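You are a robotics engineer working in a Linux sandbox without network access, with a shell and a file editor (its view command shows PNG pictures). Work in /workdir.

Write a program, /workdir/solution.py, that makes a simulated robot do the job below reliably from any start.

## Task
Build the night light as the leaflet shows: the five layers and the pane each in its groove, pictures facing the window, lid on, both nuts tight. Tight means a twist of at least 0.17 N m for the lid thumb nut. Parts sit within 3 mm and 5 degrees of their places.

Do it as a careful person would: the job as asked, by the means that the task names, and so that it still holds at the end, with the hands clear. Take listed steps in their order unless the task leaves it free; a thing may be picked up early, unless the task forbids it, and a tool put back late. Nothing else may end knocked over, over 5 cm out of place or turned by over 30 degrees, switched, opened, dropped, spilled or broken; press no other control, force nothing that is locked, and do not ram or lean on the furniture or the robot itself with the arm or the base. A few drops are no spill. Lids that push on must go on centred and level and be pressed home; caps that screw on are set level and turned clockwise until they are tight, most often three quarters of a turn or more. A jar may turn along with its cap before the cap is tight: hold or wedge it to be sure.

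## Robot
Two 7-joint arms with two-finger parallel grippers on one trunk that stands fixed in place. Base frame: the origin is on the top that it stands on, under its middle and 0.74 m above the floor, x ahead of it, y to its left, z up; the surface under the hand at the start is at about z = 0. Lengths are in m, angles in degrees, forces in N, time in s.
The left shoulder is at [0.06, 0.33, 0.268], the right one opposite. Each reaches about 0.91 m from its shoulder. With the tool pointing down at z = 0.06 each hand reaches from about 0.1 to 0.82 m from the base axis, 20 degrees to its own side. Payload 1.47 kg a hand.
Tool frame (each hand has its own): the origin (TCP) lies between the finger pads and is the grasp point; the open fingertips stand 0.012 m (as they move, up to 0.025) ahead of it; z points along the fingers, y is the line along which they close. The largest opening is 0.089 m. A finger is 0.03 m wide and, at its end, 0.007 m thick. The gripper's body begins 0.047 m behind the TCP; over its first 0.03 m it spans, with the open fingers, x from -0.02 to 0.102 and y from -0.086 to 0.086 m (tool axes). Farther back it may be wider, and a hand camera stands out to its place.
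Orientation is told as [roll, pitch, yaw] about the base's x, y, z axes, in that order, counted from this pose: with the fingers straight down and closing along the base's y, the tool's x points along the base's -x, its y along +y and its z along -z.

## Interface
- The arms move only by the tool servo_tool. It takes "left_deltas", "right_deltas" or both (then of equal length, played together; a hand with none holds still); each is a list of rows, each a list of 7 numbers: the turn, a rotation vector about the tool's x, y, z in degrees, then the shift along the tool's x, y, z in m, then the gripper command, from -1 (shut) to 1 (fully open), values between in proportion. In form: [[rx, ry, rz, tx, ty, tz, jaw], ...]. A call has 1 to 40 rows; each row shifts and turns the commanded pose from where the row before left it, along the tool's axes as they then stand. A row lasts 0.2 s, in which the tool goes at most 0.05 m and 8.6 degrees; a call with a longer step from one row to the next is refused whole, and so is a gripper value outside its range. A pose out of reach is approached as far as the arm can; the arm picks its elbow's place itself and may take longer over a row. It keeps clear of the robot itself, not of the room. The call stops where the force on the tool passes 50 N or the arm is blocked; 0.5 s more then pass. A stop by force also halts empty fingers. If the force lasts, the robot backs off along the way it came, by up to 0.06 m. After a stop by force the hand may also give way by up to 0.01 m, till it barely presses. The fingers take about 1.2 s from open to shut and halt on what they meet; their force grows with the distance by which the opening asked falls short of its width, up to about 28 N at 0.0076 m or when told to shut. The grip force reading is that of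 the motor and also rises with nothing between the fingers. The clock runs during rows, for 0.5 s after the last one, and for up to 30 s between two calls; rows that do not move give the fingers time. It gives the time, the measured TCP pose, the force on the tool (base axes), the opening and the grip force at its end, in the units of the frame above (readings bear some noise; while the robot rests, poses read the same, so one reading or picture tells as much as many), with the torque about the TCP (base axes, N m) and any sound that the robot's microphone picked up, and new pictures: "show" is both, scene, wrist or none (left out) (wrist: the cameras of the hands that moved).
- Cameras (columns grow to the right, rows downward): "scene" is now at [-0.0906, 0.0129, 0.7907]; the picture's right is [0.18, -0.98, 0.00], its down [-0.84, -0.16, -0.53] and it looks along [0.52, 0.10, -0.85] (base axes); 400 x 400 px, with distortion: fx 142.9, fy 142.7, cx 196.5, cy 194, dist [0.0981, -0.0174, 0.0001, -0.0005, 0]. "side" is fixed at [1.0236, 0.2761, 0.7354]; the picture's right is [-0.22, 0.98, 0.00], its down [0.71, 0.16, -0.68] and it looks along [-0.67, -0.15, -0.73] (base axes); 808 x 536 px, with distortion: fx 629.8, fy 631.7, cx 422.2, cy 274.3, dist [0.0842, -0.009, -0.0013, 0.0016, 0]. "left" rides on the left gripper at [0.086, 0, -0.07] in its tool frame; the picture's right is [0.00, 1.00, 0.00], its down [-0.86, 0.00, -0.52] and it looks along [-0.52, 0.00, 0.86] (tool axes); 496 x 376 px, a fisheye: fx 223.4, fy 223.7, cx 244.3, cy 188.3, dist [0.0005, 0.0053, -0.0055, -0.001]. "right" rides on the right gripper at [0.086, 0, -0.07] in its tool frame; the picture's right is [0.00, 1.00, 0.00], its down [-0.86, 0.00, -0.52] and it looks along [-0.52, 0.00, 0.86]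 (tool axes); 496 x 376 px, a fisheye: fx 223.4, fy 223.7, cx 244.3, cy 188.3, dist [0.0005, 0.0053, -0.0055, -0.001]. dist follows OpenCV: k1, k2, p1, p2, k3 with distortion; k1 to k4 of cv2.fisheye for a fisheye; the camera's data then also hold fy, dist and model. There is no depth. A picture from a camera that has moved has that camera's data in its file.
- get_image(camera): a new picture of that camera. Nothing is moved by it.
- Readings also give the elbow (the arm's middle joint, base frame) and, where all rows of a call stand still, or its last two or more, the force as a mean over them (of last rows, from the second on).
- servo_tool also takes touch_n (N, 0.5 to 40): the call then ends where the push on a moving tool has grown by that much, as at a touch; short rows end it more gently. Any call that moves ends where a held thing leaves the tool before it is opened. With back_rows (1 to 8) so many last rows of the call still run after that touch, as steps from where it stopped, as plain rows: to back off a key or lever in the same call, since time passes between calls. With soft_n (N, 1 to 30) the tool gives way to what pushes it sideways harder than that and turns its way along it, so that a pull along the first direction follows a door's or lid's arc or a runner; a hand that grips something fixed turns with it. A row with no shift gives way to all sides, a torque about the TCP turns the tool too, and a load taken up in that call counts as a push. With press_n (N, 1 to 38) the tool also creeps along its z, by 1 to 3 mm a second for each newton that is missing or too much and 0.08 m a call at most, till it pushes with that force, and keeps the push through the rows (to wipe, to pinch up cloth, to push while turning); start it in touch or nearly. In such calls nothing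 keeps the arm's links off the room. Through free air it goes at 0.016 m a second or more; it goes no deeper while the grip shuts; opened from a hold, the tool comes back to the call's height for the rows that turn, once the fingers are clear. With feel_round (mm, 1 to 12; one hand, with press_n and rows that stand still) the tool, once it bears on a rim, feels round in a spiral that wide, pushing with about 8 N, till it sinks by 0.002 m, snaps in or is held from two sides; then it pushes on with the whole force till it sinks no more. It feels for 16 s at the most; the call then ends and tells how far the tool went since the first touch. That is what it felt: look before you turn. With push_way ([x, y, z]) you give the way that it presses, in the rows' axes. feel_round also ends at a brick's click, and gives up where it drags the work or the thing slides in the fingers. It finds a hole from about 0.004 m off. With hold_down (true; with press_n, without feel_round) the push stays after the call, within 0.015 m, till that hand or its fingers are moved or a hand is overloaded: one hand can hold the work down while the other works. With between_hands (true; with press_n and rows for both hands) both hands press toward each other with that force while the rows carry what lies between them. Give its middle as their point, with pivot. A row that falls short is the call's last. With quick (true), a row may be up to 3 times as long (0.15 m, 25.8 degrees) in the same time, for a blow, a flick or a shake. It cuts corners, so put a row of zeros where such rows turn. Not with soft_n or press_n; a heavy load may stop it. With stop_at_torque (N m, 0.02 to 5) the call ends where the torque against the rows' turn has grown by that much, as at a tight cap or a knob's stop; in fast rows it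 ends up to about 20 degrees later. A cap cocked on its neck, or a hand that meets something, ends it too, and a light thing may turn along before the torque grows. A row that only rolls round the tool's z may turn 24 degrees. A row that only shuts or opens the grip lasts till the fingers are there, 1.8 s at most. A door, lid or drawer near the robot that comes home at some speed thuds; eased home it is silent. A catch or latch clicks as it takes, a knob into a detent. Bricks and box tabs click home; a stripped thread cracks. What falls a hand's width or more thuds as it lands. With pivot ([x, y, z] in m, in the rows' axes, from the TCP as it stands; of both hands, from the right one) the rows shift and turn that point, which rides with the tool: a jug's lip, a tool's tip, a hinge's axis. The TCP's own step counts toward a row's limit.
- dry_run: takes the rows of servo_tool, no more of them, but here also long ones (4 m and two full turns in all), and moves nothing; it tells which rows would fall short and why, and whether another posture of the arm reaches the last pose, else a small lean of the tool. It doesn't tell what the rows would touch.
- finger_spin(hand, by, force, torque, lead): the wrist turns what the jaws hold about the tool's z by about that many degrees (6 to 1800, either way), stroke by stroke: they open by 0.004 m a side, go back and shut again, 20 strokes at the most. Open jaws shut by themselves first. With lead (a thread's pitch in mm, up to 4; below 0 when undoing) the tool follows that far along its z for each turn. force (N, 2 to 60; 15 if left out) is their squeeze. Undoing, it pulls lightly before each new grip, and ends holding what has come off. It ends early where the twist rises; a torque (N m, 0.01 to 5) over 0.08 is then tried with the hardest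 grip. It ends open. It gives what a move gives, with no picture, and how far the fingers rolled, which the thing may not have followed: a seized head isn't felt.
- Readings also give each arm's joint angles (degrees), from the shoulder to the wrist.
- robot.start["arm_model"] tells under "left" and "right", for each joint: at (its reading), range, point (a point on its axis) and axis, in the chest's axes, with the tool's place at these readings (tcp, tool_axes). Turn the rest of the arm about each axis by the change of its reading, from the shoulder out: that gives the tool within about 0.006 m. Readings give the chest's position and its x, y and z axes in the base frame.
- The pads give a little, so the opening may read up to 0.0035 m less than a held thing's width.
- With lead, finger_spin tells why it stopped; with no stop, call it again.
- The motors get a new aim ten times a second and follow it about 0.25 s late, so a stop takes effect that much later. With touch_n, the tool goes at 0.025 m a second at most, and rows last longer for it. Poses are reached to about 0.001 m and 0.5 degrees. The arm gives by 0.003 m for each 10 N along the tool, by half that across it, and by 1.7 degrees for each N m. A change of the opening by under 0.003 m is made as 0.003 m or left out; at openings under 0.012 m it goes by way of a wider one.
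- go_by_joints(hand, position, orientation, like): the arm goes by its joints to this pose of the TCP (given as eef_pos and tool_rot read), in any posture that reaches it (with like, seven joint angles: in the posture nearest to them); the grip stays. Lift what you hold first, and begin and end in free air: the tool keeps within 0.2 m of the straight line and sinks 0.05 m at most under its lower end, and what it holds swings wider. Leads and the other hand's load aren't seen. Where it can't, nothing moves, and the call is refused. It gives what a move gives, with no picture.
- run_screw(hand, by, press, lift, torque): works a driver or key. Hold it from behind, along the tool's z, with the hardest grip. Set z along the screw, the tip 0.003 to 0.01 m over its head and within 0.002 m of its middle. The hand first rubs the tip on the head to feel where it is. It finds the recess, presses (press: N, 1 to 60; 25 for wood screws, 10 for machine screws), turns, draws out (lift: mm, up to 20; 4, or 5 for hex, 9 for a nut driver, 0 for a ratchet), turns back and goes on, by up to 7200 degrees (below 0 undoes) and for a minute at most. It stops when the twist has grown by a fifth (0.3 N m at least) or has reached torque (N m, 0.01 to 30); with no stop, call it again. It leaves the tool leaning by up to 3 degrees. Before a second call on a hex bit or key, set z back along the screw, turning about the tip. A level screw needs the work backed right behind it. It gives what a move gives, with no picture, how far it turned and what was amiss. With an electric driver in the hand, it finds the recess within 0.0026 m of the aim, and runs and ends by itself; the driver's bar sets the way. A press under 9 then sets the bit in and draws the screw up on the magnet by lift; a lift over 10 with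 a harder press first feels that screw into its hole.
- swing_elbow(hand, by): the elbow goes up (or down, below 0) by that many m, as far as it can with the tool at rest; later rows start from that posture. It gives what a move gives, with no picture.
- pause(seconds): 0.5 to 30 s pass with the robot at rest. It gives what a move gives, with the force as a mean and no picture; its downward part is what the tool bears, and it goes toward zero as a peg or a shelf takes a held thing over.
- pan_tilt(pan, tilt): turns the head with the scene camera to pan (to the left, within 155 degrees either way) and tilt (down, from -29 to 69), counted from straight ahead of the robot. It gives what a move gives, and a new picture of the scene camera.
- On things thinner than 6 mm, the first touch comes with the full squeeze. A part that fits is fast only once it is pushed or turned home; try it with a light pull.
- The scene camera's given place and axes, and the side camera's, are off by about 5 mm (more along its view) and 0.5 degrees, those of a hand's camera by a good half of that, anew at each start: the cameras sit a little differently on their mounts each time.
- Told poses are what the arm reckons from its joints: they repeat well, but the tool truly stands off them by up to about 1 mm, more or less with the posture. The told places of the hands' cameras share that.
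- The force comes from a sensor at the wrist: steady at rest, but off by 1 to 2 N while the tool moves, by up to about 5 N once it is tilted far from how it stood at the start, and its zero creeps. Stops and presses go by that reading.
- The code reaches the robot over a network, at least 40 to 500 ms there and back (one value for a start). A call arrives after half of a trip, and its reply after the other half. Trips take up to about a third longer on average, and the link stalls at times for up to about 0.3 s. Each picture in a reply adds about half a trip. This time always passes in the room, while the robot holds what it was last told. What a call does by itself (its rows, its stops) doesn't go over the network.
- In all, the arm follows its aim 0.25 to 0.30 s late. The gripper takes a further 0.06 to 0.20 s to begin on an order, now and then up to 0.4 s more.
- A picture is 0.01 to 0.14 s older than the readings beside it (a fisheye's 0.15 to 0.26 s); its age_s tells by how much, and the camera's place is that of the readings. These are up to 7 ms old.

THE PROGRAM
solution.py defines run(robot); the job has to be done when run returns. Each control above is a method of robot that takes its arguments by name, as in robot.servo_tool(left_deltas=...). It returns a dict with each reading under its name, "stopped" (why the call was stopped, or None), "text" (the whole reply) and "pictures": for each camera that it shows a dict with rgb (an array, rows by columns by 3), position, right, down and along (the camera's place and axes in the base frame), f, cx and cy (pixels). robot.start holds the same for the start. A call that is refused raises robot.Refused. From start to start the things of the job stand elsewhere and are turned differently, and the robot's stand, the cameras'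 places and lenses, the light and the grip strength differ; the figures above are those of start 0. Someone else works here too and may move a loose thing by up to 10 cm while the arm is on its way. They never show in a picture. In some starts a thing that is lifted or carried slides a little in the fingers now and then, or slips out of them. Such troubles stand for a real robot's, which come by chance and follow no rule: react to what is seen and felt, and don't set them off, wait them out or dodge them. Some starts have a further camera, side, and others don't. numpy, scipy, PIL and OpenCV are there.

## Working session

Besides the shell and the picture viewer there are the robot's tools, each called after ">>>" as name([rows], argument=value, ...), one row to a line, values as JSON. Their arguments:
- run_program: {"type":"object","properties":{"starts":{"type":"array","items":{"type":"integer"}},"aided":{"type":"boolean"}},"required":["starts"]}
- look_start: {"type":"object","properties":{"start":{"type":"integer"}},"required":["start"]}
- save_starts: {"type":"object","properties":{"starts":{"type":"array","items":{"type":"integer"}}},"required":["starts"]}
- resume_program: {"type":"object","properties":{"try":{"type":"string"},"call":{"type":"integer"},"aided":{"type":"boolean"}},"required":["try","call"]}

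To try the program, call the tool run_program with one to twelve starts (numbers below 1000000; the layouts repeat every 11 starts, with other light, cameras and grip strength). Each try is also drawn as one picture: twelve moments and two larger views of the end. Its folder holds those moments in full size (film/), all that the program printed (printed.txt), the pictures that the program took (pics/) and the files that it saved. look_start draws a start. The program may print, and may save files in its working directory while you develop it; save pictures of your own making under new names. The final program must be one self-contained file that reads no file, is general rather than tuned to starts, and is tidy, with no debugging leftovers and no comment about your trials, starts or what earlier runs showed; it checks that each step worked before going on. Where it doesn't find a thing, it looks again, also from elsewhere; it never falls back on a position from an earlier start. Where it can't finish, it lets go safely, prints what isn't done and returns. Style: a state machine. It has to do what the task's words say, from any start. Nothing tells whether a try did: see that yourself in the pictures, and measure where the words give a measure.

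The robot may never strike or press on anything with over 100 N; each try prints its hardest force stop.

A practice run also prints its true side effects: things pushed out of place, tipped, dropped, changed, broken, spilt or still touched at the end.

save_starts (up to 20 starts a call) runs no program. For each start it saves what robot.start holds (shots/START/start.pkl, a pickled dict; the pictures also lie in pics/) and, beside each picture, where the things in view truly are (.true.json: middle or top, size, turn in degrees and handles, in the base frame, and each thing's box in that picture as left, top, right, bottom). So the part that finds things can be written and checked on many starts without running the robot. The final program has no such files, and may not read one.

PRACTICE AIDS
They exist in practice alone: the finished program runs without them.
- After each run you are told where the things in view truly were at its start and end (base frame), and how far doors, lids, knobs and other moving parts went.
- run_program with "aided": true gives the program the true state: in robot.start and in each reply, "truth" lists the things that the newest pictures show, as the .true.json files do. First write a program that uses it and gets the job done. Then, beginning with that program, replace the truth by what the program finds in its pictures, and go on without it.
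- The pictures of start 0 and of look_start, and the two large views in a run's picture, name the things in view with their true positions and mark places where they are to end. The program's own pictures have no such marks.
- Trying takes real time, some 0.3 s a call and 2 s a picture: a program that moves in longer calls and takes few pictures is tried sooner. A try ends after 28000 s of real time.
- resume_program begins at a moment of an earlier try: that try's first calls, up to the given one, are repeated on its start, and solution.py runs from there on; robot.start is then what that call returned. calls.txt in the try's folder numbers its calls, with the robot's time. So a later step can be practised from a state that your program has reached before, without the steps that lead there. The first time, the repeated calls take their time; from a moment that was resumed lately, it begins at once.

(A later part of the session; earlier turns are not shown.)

```bash
cd /workdir; wc -l src/*.py; cat src/a_geometry.py src/b_vision.py src/c_things.py
```

```text
  107 src/a_geometry.py
  312 src/b_vision.py
  165 src/c_things.py
  196 src/d_arm.py
  151 src/e_bench.py
  579 src/f_steps.py
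   75 src/g_machine.py
 1585 total
"""Builds the night light: six plates into the case, the lid on, both thumb nuts tight.

The left hand places the plates, the right hand the lid and the nuts. Every thing is found in the
hand cameras' pictures by fitting its edges, and is looked at again right before it is touched.
Lengths are in m and angles in degrees; a pose is a 4 x 4 matrix in the base frame.
"""
import copy
import itertools
import math
from dataclasses import dataclass
from enum import Enum, auto
from typing import Callable

import cv2
import numpy as np
from scipy.ndimage import gaussian_filter1d
from scipy.optimize import least_squares
from scipy.spatial.transform import Rotation

# ---------------------------------------------------------------------------------------- poses

TOOL_DOWN = np.diag([-1.0, 1.0, -1.0, 1.0])


def shift(x=0.0, y=0.0, z=0.0):
    pose = np.eye(4)
    pose[:3, 3] = x, y, z
    return pose


def turn(x=0.0, y=0.0, z=0.0):
    """The pose turned by this rotation vector."""
    pose = np.eye(4)
    pose[:3, :3] = Rotation.from_rotvec([x, y, z], degrees=True).as_matrix()
    return pose


def level(place, yaw=0.0):
    return shift(*place) @ turn(z=yaw)


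def down(place, yaw=0.0):
    """The tool pose with the fingers straight down."""
    return level(place, yaw) @ TOOL_DOWN


def nudge(pose, step):
    """The pose moved along its own axes by step = (x, y, z in mm, rotation vector)."""
    return pose @ shift(*np.asarray(step[:3]) / 1000) @ turn(*step[3:])


def inverse(pose):
    return np.linalg.inv(pose)


def apply(pose, points):
    return np.asarray(points, float) @ pose[:3, :3].T + pose[:3, 3]


def place_of(pose):
    return pose[:3, 3].copy()


def yaw_of(pose):
    """The yaw of a level thing or of a tool that points down."""
    return math.degrees(math.atan2(-pose[0, 1], pose[1, 1]))


def heading_of(pose):
    """The yaw of a thing's x axis, however it is rolled about that axis."""
    return math.degrees(math.atan2(pose[1, 0], pose[0, 0]))


def tilt_of(pose):
    """How far a thing's z axis is from straight up."""
    return math.degrees(math.acos(np.clip(pose[2, 2], -1, 1)))


def at_height(pose, z):
    return shift(z=z - pose[2, 3]) @ pose


def upright(pose):
    return level(place_of(pose), yaw_of(pose))


def turned_like(pose, other):
    """The pose, or the pose turned half round, whichever is turned more like the other."""
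    return pose if pose[:3, 1] @ other[:3, 1] > 0 else pose @ turn(z=180)


def distance(a, b):
    return float(np.linalg.norm(a[:3, 3] - b[:3, 3]))


def rotation_between(a, b):
    """The rotation vector, in a's axes, that turns a into b."""
    return Rotation.from_matrix(a[:3, :3].T @ b[:3, :3]).as_rotvec(degrees=True)


def angle(a, b):
    return float(np.linalg.norm(rotation_between(a, b)))


def wrap(degrees, period=360.0):
    return (degrees + period / 2) % period - period / 2


# --------------------------------------------------------------------------------------- vision

SHIFT_ONLY, LEVEL_ONLY, HEIGHT_ONLY = (1e3, 1e3, 0, 0, 0, 0), (1e3, 1e3, 0, 0, 0, 1e3), (0, 0, 5, 0, 0, 0)
ANY_PLACE, ANY_HEIGHT = (1e3, 1e3, 1e3, 0, 0, 0), (1e3, 1e3, 5, 0, 0, 1e3)


def green(rgb):
    return rgb[..., 1]


def whiteness(rgb):
    return rgb.min(axis=-1)


def chroma(hue):
    """A function that tells how far colours stand from grey toward this hue."""
    weights = np.cos(np.radians(hue - np.array([0, 120, 240]))).astype(np.float32)
    return lambda rgb: rgb @ weights


def likeness(hue, saturation):
    """A function that is above zero only for colours near this hue and over this saturation."""
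    along, across = chroma(hue), chroma(hue + 90)
    return lambda rgb: np.maximum(along(rgb) - 1.5 * abs(across(rgb)) - saturation * rgb.max(axis=-1), 0)


def fingertip(opening):
    """How far the fingertips stand ahead of the TCP."""
    return 0.0245 - 1.55 * opening ** 2


@dataclass
class Box:
    """A box between two corners in the frame of a pose."""
    pose: np.ndarray
    low: tuple
    high: tuple

    def holds(self, points):
        local = apply(inverse(self.pose), points)
        return np.all((local > self.low) & (local < self.high), axis=-1)

    def hides(self, eye, points):
        """Which points lie in it or behind it, seen from the eye."""
        eye, points = apply(inverse(self.pose), eye), apply(inverse(self.pose), points)
        a, b = ((corner - eye) / (points - eye + 1e-12) for corner in (self.low, self.high))
        enter, leave = np.minimum(a, b).max(axis=-1), np.maximum(a, b).min(axis=-1)
        return (enter < leave) & (enter < 1) & (leave > 0)


def gripper_boxes(tool, opening):
    """Boxes that cover the gripper as its camera sees it."""
    half, tip = opening / 2, fingertip(opening) + 0.002
    boxes = [Box(tool, (-0.03, -0.1, -0.2), (0.03, 0.1, -0.045))]
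    for side in (-1, 1):
        for depth, width, front in ((0.017, 0.009, tip), (0.009, 0.016, tip - 0.008),
                                    (0.017, 0.03, tip - 0.04), (0.017, 0.06, tip - 0.055)):
            low, high = sorted((side * (half - 0.001), side * (half + width)))
            boxes.append(Box(tool, (-depth, low, -0.06), (depth, high, front)))
    return boxes


class View:
    """A picture of a hand camera, with the poses of the camera and the tool at that time."""

    def __init__(self, picture, tool, blockers, mount):
        self.rgb = np.asarray(picture["rgb"], np.float32)
        self.focal = np.array([picture["f"], picture["fy"]])
        self.centre = np.array([picture["cx"], picture["cy"]])
        self.dist = picture["dist"]
        axes = np.array([picture["right"], picture["down"], picture["along"]]).T
        self.told = shift(*picture["position"])
        self.told[:3, :3] = Rotation.from_matrix(axes).as_matrix()
        self.tool = tool
        self.blockers = blockers
        self.remount(mount)

    def remount(self, mount):
        """Applies the measured error of the camera's mount."""
        self.pose = nudge(self.told, mount)
        self.eye = place_of(self.pose)

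    def past(self, *boxes):
        """The same picture, without what lies in or behind these boxes."""
        view = copy.copy(self)
        view.blockers = [*self.blockers, *boxes]
        return view

    def project(self, points):
        local = (np.asarray(points, float) - self.eye) @ self.pose[:3, :3]
        radius = np.hypot(local[..., 0], local[..., 1]) + 1e-12
        theta = np.arctan2(radius, local[..., 2])
        bent = theta * np.polyval([*self.dist[3::-1], 1.0], theta ** 2)
        return self.centre + self.focal * local[..., :2] * (bent / radius)[..., None]

    def sees(self, points):
        """Which points are in the picture and not behind a blocker."""
        pixels = self.project(points)
        size = np.array(self.rgb.shape[1::-1])
        seen = np.all((pixels > 4) & (pixels < size - 5), axis=-1)
        seen &= np.linalg.norm(pixels - self.centre, axis=-1) < size[0] / 2 - 12
        for box in self.blockers:
            seen &= ~box.hides(self.eye, points)
        return seen

    def pick(self, pixels):
        """The colours at these pixel positions."""
        flat = np.asarray(pixels, np.float32).reshape(-1, pixels.shape[-2], 2)
        colours = cv2.remap(self.rgb, flat, None, cv2.INTER_CUBIC, borderMode=cv2.BORDER_REPLICATE)
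        return colours.reshape(*pixels.shape[:-1], 3)

    def colours(self, points):
        return self.pick(self.project(points))


@dataclass
class Edges:
    """Points on a thing's edges, in its own frame. Across each, along `rise`, the thing's tint
    grows. An edge shows from in front of its `face`, and only from behind its `side`, if any."""
    point: np.ndarray
    along: np.ndarray
    rise: np.ndarray
    face: np.ndarray
    side: np.ndarray

    def __add__(self, other):
        return Edges(*(np.vstack(pair) for pair in zip(vars(self).values(), vars(other).values())))

    def __getitem__(self, chosen):
        return Edges(*(values[chosen] for values in vars(self).values()))

    def moved(self, pose):
        point, *directions = vars(self).values()
        return Edges(apply(pose, point), *(values @ pose[:3, :3].T for values in directions))

    def shown(self, view):
        to_eye = view.eye - self.point
        facing = (np.sum(to_eye * self.face, axis=1) > 0) & (np.sum(to_eye * self.side, axis=1) <= 0)
        return facing & view.sees(self.point)


def flat_edges(points, outward, bright, solid):
    """Edges round a level face that is brighter or darker than what surrounds it. The sides of a
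    solid look like its face, so its edges show only as its silhouette."""
    points, outward = np.array(points, float), np.array(outward, float)
    up = np.tile((0.0, 0.0, 1.0), (len(points), 1))
    return Edges(points, np.cross(outward, up), -outward if bright else outward, up, outward * solid)


def rectangle(centre, size, spacing, bright=True, solid=True, margin=0.002):
    points, outward = [], []
    for axis in (0, 1):
        reach = max(size[1 - axis] / 2 - margin, 0)
        for offset in np.linspace(-reach, reach, max(2, round(2 * reach / spacing) + 1)):
            for sign in (-1, 1):
                normal = sign * np.eye(3)[axis]
                points.append(centre + normal * size[axis] / 2 + offset * np.eye(3)[1 - axis])
                outward.append(normal)
    return flat_edges(points, outward, bright, solid)


def circle(centre, diameter, count, bright=True, solid=False):
    angles = np.linspace(0, 2 * math.pi, count, endpoint=False)
    outward = np.stack([np.cos(angles), np.sin(angles), 0 * angles], axis=1)
    return flat_edges(centre + outward * diameter / 2, outward, bright, solid)


def cylinder(top, bottom, diameter, count):
    """The silhouette of an upright cylinder between two heights, seen from above."""
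    foot = circle((0, 0, bottom), diameter, count)
    foot.face = -foot.rise
    return circle((0, 0, top), diameter, count, solid=True) + foot


def block(size, spacing):
    """The silhouette, from any side, of a box that hangs from the origin."""
    faces = []
    for face in (turn(), turn(x=90), turn(x=180), turn(x=-90), turn(y=90), turn(y=-90)):
        x, y, z = np.abs(size @ face[:3, :3])
        faces.append(rectangle((0, 0, z / 2), (x, y), spacing).moved(shift(z=-size[2] / 2) @ face))
    return sum(faces[1:], faces[0])


def drum(top, bottom, diameter, count):
    """The silhouette, from any side, of a cylinder between two heights."""
    ring = circle((0, 0, 0), diameter, count)
    outward, up = -ring.rise, ring.face
    before, after = (apply(turn(z=sign * 180 / count), outward) for sign in (-1, 1))
    creases = [(top, outward, up), (bottom, outward, -up)]
    creases += [(height, before, after) for height in np.arange(bottom + 0.0015, top - 0.001, 0.0015)]
    parts = [Edges(ring.point + (0, 0, height), np.cross(a, b), -a - b, *faces)
             for height, a, b in creases for faces in ((a, b), (b, a))]
    return sum(parts[1:], parts[0])


def find_edges(view, edges, tint, reach):
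    """Searches across each edge, up to `reach` pixels. Returns which edges are in view, which of
    all were found, and for each the pixel found and the direction across."""
    pixels = view.project(edges.point)
    along = view.project(edges.point + 1e-4 * edges.along) - pixels
    along /= np.linalg.norm(along, axis=1, keepdims=True) + 1e-12
    across = along[:, ::-1] * (-1, 1)
    rise = view.project(edges.point + 1e-4 * edges.rise) - pixels
    across *= np.sign(np.sum(rise * across, axis=1, keepdims=True))
    steps = np.arange(-reach - 1, reach + 1.01, 0.25)
    line = pixels[:, None] + steps[:, None] * across[:, None]
    colours = sum(view.pick(line + k * along[:, None]) for k in (-0.8, 0, 0.8)) / 3
    slope = 4 * gaussian_filter1d(tint(colours), 2, axis=1, order=1, mode="nearest")
    best = np.argmax(slope[:, 4:-4], axis=1) + 4
    before, peak, after = (slope[np.arange(len(best)), best + k] for k in (-1, 0, 1))
    offset = steps[best] + np.clip((before - after) / (before - 2 * peak + after - 1e-9), -2, 2) / 8
    seen = edges.shown(view)
    found = seen & (peak >= before) & (peak >= after) & (peak > 4)
    return seen, found, pixels + offset[:, None] * across, across


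def fit(views, edges, tint, pose, freedom=LEVEL_ONLY, reaches=(3, 2, 1.5), mount=None, seeds=None):
    """Moves the pose until the edges lie on those in the pictures. `freedom` is how far it may be
    off along each of its axes (mm, degrees). A given `mount` is refined as well, in place, starting
    from `seeds`, the poses that the pictures give one by one.
    Returns the pose and the share of the visible edges that the worst picture bears out."""
    spread = np.r_[freedom, np.zeros(6) if mount is None else (5, 5, 5, 0.5, 0.5, 0.5)]
    free = spread > 0
    steps = np.r_[np.zeros(6), np.zeros(6) if mount is None else mount]

    def misses(values):
        steps[free] = values
        points = apply(nudge(pose, steps[:6]), edges.point)
        result = []
        for view, (_, found, pixels, across) in zip(views, finds):
            if mount is not None:
                view.remount(steps[6:])
            result.append(np.sum((view.project(points) - pixels) * across, axis=1)[found])
        return result

    def residuals(values):
        return np.concatenate([*misses(values), 0.3 * values / spread[free]])

    for reach in reaches:
        finds = [find_edges(view, edges.moved(seed), tint, reach)
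                 for view, seed in zip(views, seeds or [nudge(pose, steps[:6])] * len(views))]
        best = least_squares(residuals, steps[free], loss="soft_l1" if seeds else "cauchy",
                             f_scale=reach / 4, max_nfev=40).x
        support = min(np.sum(np.abs(miss) < 0.8) / max(find[0].sum(), 12)
                      for miss, find in zip(misses(best), finds))
        seeds = None
    if mount is not None:
        mount[:] = steps[6:]
    return nudge(pose, steps[:6]), support


def best_fit(views, edges, tint, guesses, freedom, reaches, doubt=0.0):
    """The best of the fits from several guesses, each doubted by so much for each m from the first."""
    fits = [fit(views, edges, tint, guess, freedom, reaches) for guess in guesses]
    scores = [support - doubt * distance(guess, guesses[0]) for guess, (_, support) in zip(guesses, fits)]
    return fits[np.argmax(scores)]


def level_grid(view, tint, centre, cells, cell):
    """The tint on a level square round a pose, and where on it the view is free."""
    steps = np.arange(-cells, cells + 1) * cell
    xs, ys = np.meshgrid(steps, steps)
    points = apply(centre, np.dstack([xs, ys, 0 * xs]))
    return np.ascontiguousarray(tint(view.colours(points))), view.sees(points)


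def search(view, edges, tint, guess, radius, yaws, cell=0.0015):
    """The level pose within `radius` of the guess, turned by one of `yaws`, whose edges match the
    picture best."""
    size = np.linalg.norm(edges.point[:, :2], axis=1).max() + 3 * cell
    pad, span = math.ceil(size / cell), math.ceil(radius / cell)
    layers = []
    for height in np.unique(edges.point[:, 2]):
        image, seen = level_grid(view, tint, guess @ shift(z=height), span + pad, cell)
        image = cv2.GaussianBlur(image, (0, 0), 0.8)
        slope = np.dstack([cv2.Sobel(image, -1, 1, 0), cv2.Sobel(image, -1, 0, 1)]) / 8
        slope *= seen[..., None] / (np.linalg.norm(slope, axis=2, keepdims=True) + 6)
        layers.append((slope, edges[edges.point[:, 2] == height]))
    best_score, best = -np.inf, guess
    for yaw in yaws:
        score = np.zeros((2 * span + 1, 2 * span + 1), np.float32)
        for slope, layer in layers:
            turned = layer.moved(turn(z=yaw))
            columns, rows = (np.round(turned.point[:, :2] / cell).astype(int) + pad).T
            kernel = np.zeros((2 * pad + 1, 2 * pad + 1, 2), np.float32)
            np.add.at(kernel, (rows, columns), turned.rise[:, :2])
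            score += cv2.matchTemplate(slope, kernel, cv2.TM_CCORR)
        _, top, _, (column, row) = cv2.minMaxLoc(score)
        if top > best_score:
            best_score = top
            best = guess @ level(((column - span) * cell, (row - span) * cell, 0), yaw)
    return best


def spot(view, tint, guess, radius, size, cell=0.0015):
    """The guess, shifted to the patch of this size that stands out most in the tint."""
    span = math.ceil(radius / cell)
    image, seen = level_grid(view, tint, guess, span, cell)
    inner, outer = (cv2.GaussianBlur(image * seen, (0, 0), share * size / cell) for share in (0.25, 0.6))
    column, row = cv2.minMaxLoc(inner - outer)[3]
    return guess @ shift((column - span) * cell, (row - span) * cell)


def contrast(views, edges, tint, shifts, gap):
    """For each shift, the share of the edges that have more tint just inside than outside."""
    shares = []
    for view in views:
        inside, *outside = (tint(view.colours(shifts[:, None] + edges.point + way * edges.rise))
                            for way in (gap, -gap, -0.008))
        shares.append(np.tanh((inside - np.maximum(*outside)) / 15).mean(axis=1))
    return np.mean(shares, axis=0)


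# --------------------------------------------------------------------------------------- things

CASE_LENGTH, CASE_WIDTH, CASE_HEIGHT = 0.176, 0.112, 0.112
GROOVE_PITCH, GROOVE_TOP = 0.015, 0.111
STUD_OFFSET, STUD_TOP = 0.0815, 0.132
PLATE_LENGTH, PLATE_THICKNESS, PLATE_HEIGHT, RACKED_TOP = 0.146, 0.003, 0.099, 0.103
TOP_BAR = 0.014  # over the opening of a layer
RACK_LENGTH, RACK_WIDTH, RACK_HEIGHT = 0.23, 0.17, 0.016
LID_THICKNESS, LID_REST = 0.008, 0.016
LAMP_LENGTH, LAMP_WIDTH, LAMP_TOP = 0.060, 0.034, 0.028
NUT_DIAMETER, NUT_COLLAR, NUT_HEAD, NUT_HEIGHT = 0.024, 0.011, 0.0085, 0.013
BOARD_TOP = 0.006
# How a plate can rest in, on or beside the rack: its lean, and the height of its foot.
PLATE_RESTS = [(0, 0.004), *((lean, 0.017) for lean in range(0, 91, 6)),
               (99, 0.017), (106, 0.029), (90, 0.0015), (81, 0.0015), (74, 0.0015)]
HALF_TURN = np.arange(-90, 90, 2.0)


@dataclass(eq=False)
class Thing:
    """What a thing looks like. Its `outline` in the `coarse` tint picks it out from the others,
    its `edges` in the `fine` tint give its exact pose."""
    name: str
    outline: Edges
    coarse: Callable
    edges: Edges
    fine: Callable
    freedom: tuple
    least_support: float

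    def refine(self, views, guess, freedom=None, reaches=(3, 2, 1.5), strictness=1.0):
        """Its pose, if it is within a few pixels of the guess, else None."""
        pose, support = fit(views, self.edges, self.fine, guess, freedom or self.freedom, reaches)
        return pose if support >= strictness * self.least_support else None

    def find(self, view, guess, radius, yaws=HALF_TURN, strictness=1.0):
        """Its pose, if it is within `radius` of the guess and about as high, else None."""
        rough = search(view, self.outline, self.coarse, guess, radius, yaws)
        return self.refine([view], rough, None, (5, 3, 2, 1.5), strictness)


@dataclass(eq=False)
class Plate(Thing):
    """The origin is in the middle of its top edge. Its `face` and `body` show it however it lies."""
    face: Edges
    body: Edges
    clear: bool

    def find_fallen(self, views, middle):
        """Its pose in, on or beside the rack, if its middle is near this level pose, else None.
        A clear plate shows only a strip at its top, which can't tell how far it leans."""
        shifts = np.array([(x, y, 0) for x in np.arange(-0.02, 0.021, 0.005)
                           for y in np.arange(-0.1, 0.101, 0.004)]) @ middle[:3, :3].T
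        guesses = []
        for (lean, foot), side, yaw in itertools.product(PLATE_RESTS, (1, -1), range(-16, 17, 4)):
            if lean in (0, 90) or not self.clear:
                height = foot + math.cos(math.radians(lean)) * PLATE_HEIGHT / 2
                pose = at_height(middle, height) @ turn(z=yaw) @ turn(x=side * lean) @ shift(z=PLATE_HEIGHT / 2)
                shares = contrast(views, self.face.moved(pose), self.coarse, shifts, 0.003)
                guesses.append((shares.max(), shift(*shifts[shares.argmax()]) @ pose))
        best_score, best = 0.3, None
        for _, guess in sorted(guesses, key=lambda pair: -pair[0])[:10]:
            pose, _ = fit(views, self.body, self.fine, guess, (1e3, 1e3, 1e3, 1e3 * (not self.clear), 1e3, 1e3),
                          (5, 3, 2, 1.5))
            score = (contrast(views, self.face.moved(pose), self.coarse, np.zeros((1, 3)), 0.002)[0]
                     - distance(pose @ shift(z=-PLATE_HEIGHT / 2), middle))
            if score > best_score:
                best_score, best = score, pose
        return best


class TippedNut(Thing):
    """A nut that lies on its side."""

    def find(self, view, guess, radius, yaws=None, strictness=1.0):
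        middle = spot(view, self.coarse, at_height(guess, BOARD_TOP + NUT_DIAMETER / 2), radius, NUT_DIAMETER)
        guesses = [middle @ turn(z=yaw) @ turn(x=90) @ shift(z=NUT_HEAD / 2) for yaw in range(0, 360, 30)]
        pose, support = best_fit([view], self.edges, self.fine, guesses, self.freedom, (6, 3, 1.5))
        return pose if support >= strictness * self.least_support else None


def make_case():
    """The origin is under its middle; +y is the window's side."""
    edges = rectangle((0, 0, CASE_HEIGHT), (CASE_LENGTH, CASE_WIDTH), 0.008, bright=False)
    for end in (-1, 1):
        for rib in range(-3, 4):
            centre = (end * 0.07135, rib * GROOVE_PITCH, CASE_HEIGHT)
            edges += rectangle(centre, (0.0061, 0.0074), 1, solid=False)
    return Thing("case", edges, green, edges, green, ANY_HEIGHT, 0.5)


def make_rack():
    """The origin is in the middle of its top; its slots run along x."""
    edges = rectangle((0, 0, 0), (RACK_WIDTH, RACK_LENGTH), 0.01)
    return Thing("rack", edges, chroma(35), edges, chroma(35), LEVEL_ONLY, 0.4)


def make_plate(name, coarse, fine, size):
    """`size` is how large its coloured part looks."""
    length, thickness, depth = size
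    top = rectangle((0, 0, 0), (length, thickness), 0.006)
    tips = top[np.repeat(np.flatnonzero(top.rise[:, 0]), 4)]  # these tell it from other lines
    end = rectangle((0, 0, 0), (depth, thickness), 0.008).moved(shift(length / 2, 0, -depth / 2) @ turn(y=90))
    edges = top + tips + end + end.moved(turn(z=180))
    face = rectangle((0, 0, 0), (length, depth), 0.014, margin=0.005).moved(shift(z=-depth / 2) @ turn(x=90))
    body = block(np.array(size), 0.008)
    clear = depth < PLATE_HEIGHT
    if not clear:
        face += face[face.rise[:, 2] > 0.5][1:-1].moved(shift(z=depth - TOP_BAR))
        bar = block(np.array((0.12, thickness, TOP_BAR)), 0.008)
        body += bar[bar.point[:, 2] < 0.0005 - TOP_BAR]
    return Plate(name, top, coarse, edges, fine, LEVEL_ONLY, 0.7, face, body, clear)


def make_layer(name, hue, saturation):
    return make_plate(name + " layer", likeness(hue, saturation), chroma(hue), (0.147, 0.0034, PLATE_HEIGHT))


def make_lid():
    """The origin is in the middle of its underside."""
    edges = (rectangle((0, 0, LID_THICKNESS), (CASE_LENGTH, CASE_WIDTH), 0.01, bright=False)
             + rectangle((0, 0, LAMP_TOP), (LAMP_LENGTH, LAMP_WIDTH), 0.004, margin=0.005)
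             + circle((0, 0, LAMP_TOP + 0.001), 0.01, 12, bright=False))
    return Thing("lid", edges, green, edges, green, ANY_HEIGHT, 0.6)


def make_stud():
    """The origin is in the middle of its tip."""
    edges = cylinder(-0.002, -0.012, 0.0058, 16)
    return Thing("stud", edges[:16], BRASS, edges, chroma(48), SHIFT_ONLY, 0.6)


def make_nut():
    """The origin is in the middle of its head's top."""
    head = cylinder(0, -NUT_HEAD, NUT_DIAMETER, 32)
    return Thing("nut", head[:32], BRASS, head, chroma(48), SHIFT_ONLY, 0.5)


def make_tipped_nut():
    edges = drum(0, -NUT_HEAD, NUT_DIAMETER, 24) + drum(-NUT_HEAD, -NUT_HEIGHT, NUT_COLLAR, 12)
    return TippedNut("nut", edges, BRASS, edges, chroma(48), (1e3, 8, 1e3, 0, 1e3, 0), 0.55)


BRASS = likeness(43, 0.4)
NUT_HOLE = circle((0, 0, 0), 0.0062, 16, bright=False)
CASE, RACK, LID, STUD = make_case(), make_rack(), make_lid(), make_stud()
NUT, TIPPED_NUT = make_nut(), make_tipped_nut()
PLATES = [make_layer("sky", 229, 0.2), make_layer("mountain", 275, 0.15), make_layer("forest", 180, 0.25),
          make_layer("cottage", 24, 0.42), make_layer("meadow", 109, 0.2),
          make_plate("pane", whiteness, whiteness, (0.145, 0.0037, 0.01))]


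def window_forward(view, case):
    """The case's pose with +y toward the long wall that looks least like its rim."""
    def shade(points):
        colours = view.colours(apply(case, np.reshape(points, (1, -1, 3))))[0]
        return np.median(colours / colours.sum(axis=1, keepdims=True), axis=0)

    rim = shade([(x, y, CASE_HEIGHT) for x in (-STUD_OFFSET, STUD_OFFSET) for y in (-0.04, -0.02, 0.02, 0.04)])
    walls = [shade([(x, side * 0.052, z) for x in (-0.04, -0.02, 0, 0.02, 0.04) for z in (0.05, 0.06, 0.07, 0.08)])
             for side in (1, -1)]
    front, back = (np.linalg.norm(wall - rim) for wall in walls)
    return case if front > back else case @ turn(z=180)
```

```bash
cd /workdir; cat src/d_arm.py src/e_bench.py
```

```text
# ----------------------------------------------------------------------------------------- arms

FULL_OPENING, CAMERA_OFFSET = 0.0887, 0.086
FAST, GENTLE, SLOW = 0.04, 0.01, 0.003  # m in a row
ROW_TURN, MOST_ROWS = 7.5, 40
TOUCH = 3.5  # N
CLEAR_HEIGHT = 0.18
SHOULDER_ROOM = 0.2
LEFT_SHOULDER = np.array([0.06, 0.33])
OTHER = {"left": "right", "right": "left"}
# Where each hand waits, well above the leaflet: its place, its yaw and the arm's usual joint angles.
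PARKING = {"left": ((0.5, 0.42, 0.42), 180, (20, -10, -30, 100, -5, 90, 0)),
           "right": ((0.42, -0.33, 0.42), -90, (-20, -20, 20, 100, 5, 95, -90))}


class Trouble(Exception):
    """A step didn't work."""


class OutOfReach(Trouble):
    """This arm can't get there."""


class CaseLost(Trouble):
    """The case has to be looked for anew."""


class Missing(Trouble):
    """The part isn't in its place and has to be fetched again."""


class Hopeless(Trouble):
    """The job can't be finished."""


def overhead(place, yaw, height, beyond=0.0):
    """The tool pose at this height whose camera is above the place, or so far beyond it."""
    return down((*place[:2], height), yaw) @ shift(beyond - CAMERA_OFFSET)


def aloft(pose, height):
    """The pose at this height, moved out from the left shoulder if it is too near it."""
    away = pose[:2, 3] - LEFT_SHOULDER
    push = away * max(SHOULDER_ROOM / np.linalg.norm(away) - 1, 0)
    return shift(*push) @ at_height(pose, height)


class Arm:
    """One arm with its gripper and camera. `pose` is measured, `aim` is what was last commanded."""

    def __init__(self, robot, side):
        self.robot, self.side = robot, side
        self.sign = 1 if side == "left" else -1
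        self.middle_yaw = 140 if side == "left" else -120  # the wrist turns half round each way
        self.mount = None
        self.opening = FULL_OPENING
        self.load = None  # a box round what it holds, in the tool's frame
        self.read(robot.start)
        self.aim = self.pose

    def read(self, reply):
        self.pose = shift(*reply[self.side + "_eef_pos"])
        self.pose[:3, :3] = Rotation.from_euler("xyz", reply[self.side + "_tool_rot"], True).as_matrix()
        self.pose = self.pose @ TOOL_DOWN
        self.width = reply[self.side + "_grip_width"]
        self.twist = reply[self.side + "_torque"][2]
        self.stopped = reply.get("stopped")

    @property
    def height(self):
        return self.pose[2, 3]

    def row(self, *step):
        return [*map(float, step or [0] * 6), float(np.clip(2 * self.opening / FULL_OPENING - 1, -1, 1))]

    def coordinates(self, pose):
        """Place, yaw, roll and pitch, with the yaw counted so that the wrist passes no stop."""
        yaw, *tilt = Rotation.from_matrix((pose @ TOOL_DOWN)[:3, :3]).as_euler("ZXY", degrees=True)
        return np.r_[place_of(pose), self.middle_yaw + wrap(yaw - self.middle_yaw), tilt]

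    def between(self, start, goal, fraction):
        values = (1 - fraction) * self.coordinates(start) + fraction * self.coordinates(goal)
        pose = shift(*values[:3])
        pose[:3, :3] = Rotation.from_euler("ZXY", values[3:], degrees=True).as_matrix()
        return pose @ TOOL_DOWN

    def rows(self, start, goal, step, turn_step=ROW_TURN):
        change = self.coordinates(goal) - self.coordinates(start)
        count = math.ceil(max(np.linalg.norm(change[:3]) / step, np.linalg.norm(change[3:]) / turn_step, 1))
        poses = [self.between(start, goal, k / count) for k in range(count + 1)]
        return [self.row(*rotation_between(a, b), *place_of(inverse(a) @ b))
                for a, b in zip(poses, poses[1:])]

    def reaches(self, goal, *further):
        """Whether the arm can travel to the goal and go on straight to the further poses."""
        poses = [self.aim, *self.route(goal), *further]
        rows = [row for a, b in zip(poses, poses[1:]) for row in self.rows(a, b, 0.1, 30)]
        return "fall short" not in self.robot.dry_run(**{self.side + "_deltas": rows})["text"]

    def play(self, rows, **options):
        for first in range(0, len(rows), MOST_ROWS):
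            part = rows[first:first + MOST_ROWS]
            self.read(self.robot.servo_tool(**{self.side + "_deltas": part}, **options))
            for row in part:
                self.aim = self.aim @ shift(*row[3:6]) @ turn(*row[:3])
            if self.stopped:
                self.aim = self.pose
                break
        if self.load is not None and (self.width < 0.001 or "left the tool" in (self.stopped or "")):
            self.load = None
            raise Trouble("it slipped out of the fingers")

    def move(self, goal, step=FAST):
        self.play(self.rows(self.aim, goal, step))
        if self.stopped:
            raise Trouble(f"the {self.side} hand met something")
        if distance(self.pose, goal) > 0.005 or angle(self.pose, goal) > 3:
            self.aim = self.pose
            raise OutOfReach(f"the {self.side} hand didn't get where it should")

    def route(self, goal, height=CLEAR_HEIGHT):
        """The poses on the way to the goal: up to this height at least, across, and down."""
        up = [aloft(self.aim, height)] if self.aim[2, 3] < height - 0.002 else []
        across = [aloft(goal, max(height, goal[2, 3]))]
        return up + across + ([goal] if distance(across[0], goal) > 1e-4 else [])

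    def travel(self, goal, height=CLEAR_HEIGHT, step=FAST):
        for pose in self.route(goal, height):
            self.move(pose, step)

    def park(self):
        """Goes up and aside. Going by the joints brings the arm back to its usual posture."""
        place, yaw, joints = PARKING[self.side]
        self.play(self.rows(self.aim, aloft(self.aim, place[2]), FAST))
        try:
            self.read(self.robot.go_by_joints(hand=self.side, position=list(place), orientation=[0, 0, yaw],
                                              like=list(joints)))
            self.aim = self.pose
        except self.robot.Refused:
            self.move(down(place, yaw))

    def feel_toward(self, goal, step=SLOW):
        """Goes toward the goal until it is there or has twice felt a touch at the same place.
        Tells whether it got there."""
        touched_at = None
        while True:
            self.play(self.rows(self.aim, goal, step), touch_n=TOUCH)
            if not self.stopped:
                return distance(self.pose, goal) < 0.004
            if touched_at is not None and distance(touched_at, goal) - distance(self.pose, goal) < 0.001:
                return False
            touched_at = self.pose

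    def ease_down(self, depth):
        """Goes down while giving way sideways, so that a slope can guide what it holds."""
        rows = self.rows(self.pose, shift(z=-depth) @ self.pose, 0.0005)
        self.play(rows + [self.row()] * 3, soft_n=1.5, touch_n=12)
        self.aim = self.pose

    def settle(self, goal, points, tolerance=0.0004):
        """Corrects the pose until these points, in the tool's frame, are above their goals.
        Between corrections a small shake frees the joints."""
        shake = []
        for _ in range(8):
            self.play(shake + self.rows(self.aim, goal, GENTLE) + [self.row()] * 2)
            self.aim = self.between(self.aim, self.pose, 0.6)
            if np.abs(apply(self.pose, points) - apply(goal, points))[:, :2].max() < tolerance:
                return
            shake = [self.row(0.5, 0.5, 0.5, 0, 0, -0.002), self.row(-0.5, -0.5, -0.5, 0, 0, 0.002)]

    def open(self, opening):
        self.opening, self.load = opening, None
        self.play([self.row()])

    def grasp(self, width, load):
        """Shuts the fingers and makes sure that they hold something of this width."""
        opening = self.opening
        self.open(0.0)
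        if not max(width - 0.004, 0.0012) < self.width < width + 0.002:
            self.open(opening)
            raise Trouble("the fingers didn't get hold of it")
        self.load = load

    def spin(self, degrees, torque, lead):
        """Turns what is between the fingers. Tells whether the twist rose to this torque."""
        self.read(self.robot.finger_spin(hand=self.side, by=degrees, force=15, torque=torque, lead=lead))
        self.aim, self.opening = self.pose, self.width
        return "twist" in (self.stopped or "")

    def look(self):
        self.play([self.row()] * 2)
        picture = self.robot.get_image(camera=self.side)["pictures"][self.side]
        mount = np.zeros(6) if self.mount is None else self.mount
        return View(picture, self.pose, gripper_boxes(self.pose, self.width), mount)


# ---------------------------------------------------------------------------------------- bench

LEAFLET_SIDE = Box(np.eye(4), (-1, -1, -1), (1, -0.01, 1))  # no part is looked for or fetched here
OVER_THE_WORK = (0.42, 0.15, 0.34)  # a hand comes in by this place, higher than the leaflet
# Where a hand looks round from: its place, and how far it is turned toward its own side.
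VANTAGES = [(OVER_THE_WORK, 90), ((0.6, 0.13, 0.26), 180), ((0.3, 0.15, 0.3), 180),
            ((0.45, 0.28, 0.26), 0), ((0.3, 0.12, 0.24), 45)]
# Further views of the case that tell how a camera sits: its place over the case, and the turn.
MOUNT_VIEWS = [((0.05, 0.07, 0.22), 180), ((0.05, -0.07, 0.22), 180), ((0.03, 0.0, 0.28), 135),
               ((-0.05, 0.0, 0.22), 90), ((0.05, 0.0, 0.22), 90), ((-0.04, 0.0, 0.22), 0)]
SMALL_TURNS = np.arange(-30, 31, 2.0)
MOVED_BY = 0.12  # how far from where it was last seen a thing is looked for first


class Bench:
    """What all steps share: the arms, the pictures of the table and the pose of the case."""

    def __init__(self, robot):
        self.arms = {side: Arm(robot, side) for side in PARKING}
        self.arm = None  # the one at work
        self.overviews = []
        self.close_view = None
        self.case = None
        self.racked = list(PLATES)
        self.lid_on = False
        self.plates_front = None  # a pose with +y toward where the plates' pictures face

    def use(self, side):
        """Makes room for this arm and has it ready, with its camera's mount measured."""
        arm = self.arms[side]
        if self.arm is not arm:
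            self.arms[OTHER[side]].park()
            arm.park()
            self.arm = arm
            arm.move(down(OVER_THE_WORK, arm.sign * 90))
        if arm.mount is None:
            self.measure_mount()
        return arm

    def look_round(self):
        """Yields new pictures of the table from one vantage after another."""
        self.overviews = []
        for place, yaw in VANTAGES:
            vantage = down(place, self.arm.sign * yaw)
            if self.arm.reaches(vantage):
                self.arm.travel(vantage)
                self.overviews.append(self.arm.look())
                yield self.overviews[-1]

    def case_box(self, margin=0.005):
        x, y = CASE_LENGTH / 2 + margin, CASE_WIDTH / 2 + margin
        return Box(self.case, (-x, -y, -1), (x, y, CASE_HEIGHT + LAMP_TOP))

    def sightings(self, thing, height, last_seen, yaws=HALF_TURN, hidden=()):
        """Yields poses that a thing may have: the last known one, those in the pictures at hand,
        then those in new pictures."""
        if last_seen is not None:
            yield last_seen
        at_hand = [view for view in (self.close_view, *self.overviews) if view is not None]
        for view in itertools.chain(at_hand, self.look_round()):
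            middle = level((*view.tool[:2, 3], height))
            pose = thing.find(view.past(LEAFLET_SIDE, *hidden), middle, 0.27, yaws, strictness=0.6)
            if pose is not None:
                yield pose

    def close_in(self, thing, pose, viewpoint, yaws):
        """Takes the camera to its viewpoint for a thing that was seen at this pose, until the thing
        is found where it is expected. Returns its pose, or None."""
        goal = viewpoint(pose)
        for _ in range(4):
            if goal is None or LEAFLET_SIDE.holds(place_of(pose)) or not self.arm.reaches(goal):
                break
            self.arm.travel(goal)
            view = self.arm.look()
            pose = thing.find(view, upright(pose), MOVED_BY, yaws)
            if pose is None:
                break
            goal = viewpoint(pose)
            if goal is not None and distance(goal, view.tool) < 0.008 and angle(goal, view.tool) < 3:
                self.close_view = view
                return pose
        return None

    def locate(self, thing, sightings, viewpoint, yaws=SMALL_TURNS):
        """The first of the sightings that a close look bears out."""
        for sighting in sightings:
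            pose = self.close_in(thing, sighting, viewpoint, yaws)
            if pose is not None:
                return pose
        raise OutOfReach(f"the {self.arm.side} hand finds no {thing.name} within its reach")

    def case_top(self):
        """What shows of the case from above, and how high that thing's origin is."""
        return (LID, CASE_HEIGHT) if self.lid_on else (CASE, 0.0)

    def sight_case(self, view):
        """Updates the pose of the case from this picture. Tells whether it stood as expected."""
        thing, height = self.case_top()
        if self.arm.load is not None:
            view = view.past(Box(view.tool, *self.arm.load))
        expected = at_height(self.case, height)
        pose = thing.refine([view], expected)
        if pose is None:
            pose = thing.find(view, expected, MOVED_BY, SMALL_TURNS)
        if pose is None:
            raise CaseLost("the case isn't where it was")
        self.case = at_height(pose, 0.0)
        return distance(pose, expected) < 0.005 and angle(pose, expected) < 3

    def locate_case(self):
        """Finds the case, and returns the pose of its top as the close view shows it."""
        thing, height = self.case_top()
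        last_seen = None if self.case is None else at_height(self.case, height)
        seen = self.locate(thing, self.sightings(thing, height, last_seen),
                           lambda pose: overhead(place_of(pose), 180, 0.22, 0.04))
        seen = window_forward(self.close_view, seen) if self.case is None else turned_like(seen, self.case)
        self.case = at_height(seen, 0.0)
        return seen

    def measure_mount(self):
        """Measures how the camera truly sits on the hand, from several views of the case."""
        arm = self.arm
        arm.open(FULL_OPENING)
        thing, height = self.case_top()
        seeds, views = [self.locate_case()], [self.close_view]
        for (x, y, z), yaw in MOUNT_VIEWS:
            vantage = overhead(place_of(self.case) + (x, y, 0), arm.sign * yaw, z)
            if arm.reaches(vantage):
                arm.travel(vantage)
                view = arm.look()
                seed = thing.find(view, seeds[0], 0.02, np.arange(-4, 5))
                if seed is not None:
                    seeds.append(seed)
                    views.append(view)
        if len(views) < 5:
            raise Trouble("the case doesn't show from all sides")
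        mount = np.zeros(6)
        pose, support = fit(views, thing.edges, thing.fine, at_height(self.case, height),
                            LEVEL_ONLY, (2, 2, 1.5), mount, seeds)
        if support < thing.least_support:
            raise Trouble("the pictures of the case don't agree")
        arm.mount, self.case = mount, at_height(pose, 0.0)

    def clears_case(self, pose):
        """Whether the gripper and its camera stay off the case at this tool pose."""
        xs, ys = np.meshgrid(np.linspace(-0.03, 0.102, 12), np.linspace(-1, 1, 9))
        body = np.dstack([xs, ys * np.where(xs < 0.04, 0.075, 0.035), np.full_like(xs, -0.047)])
        fingers = [(x, y, 0.02) for x in (-0.015, 0.015) for y in (-0.04, 0, 0.04)]
        return not self.case_box().holds(apply(pose, np.vstack([body.reshape(-1, 3), fingers]))).any()
```

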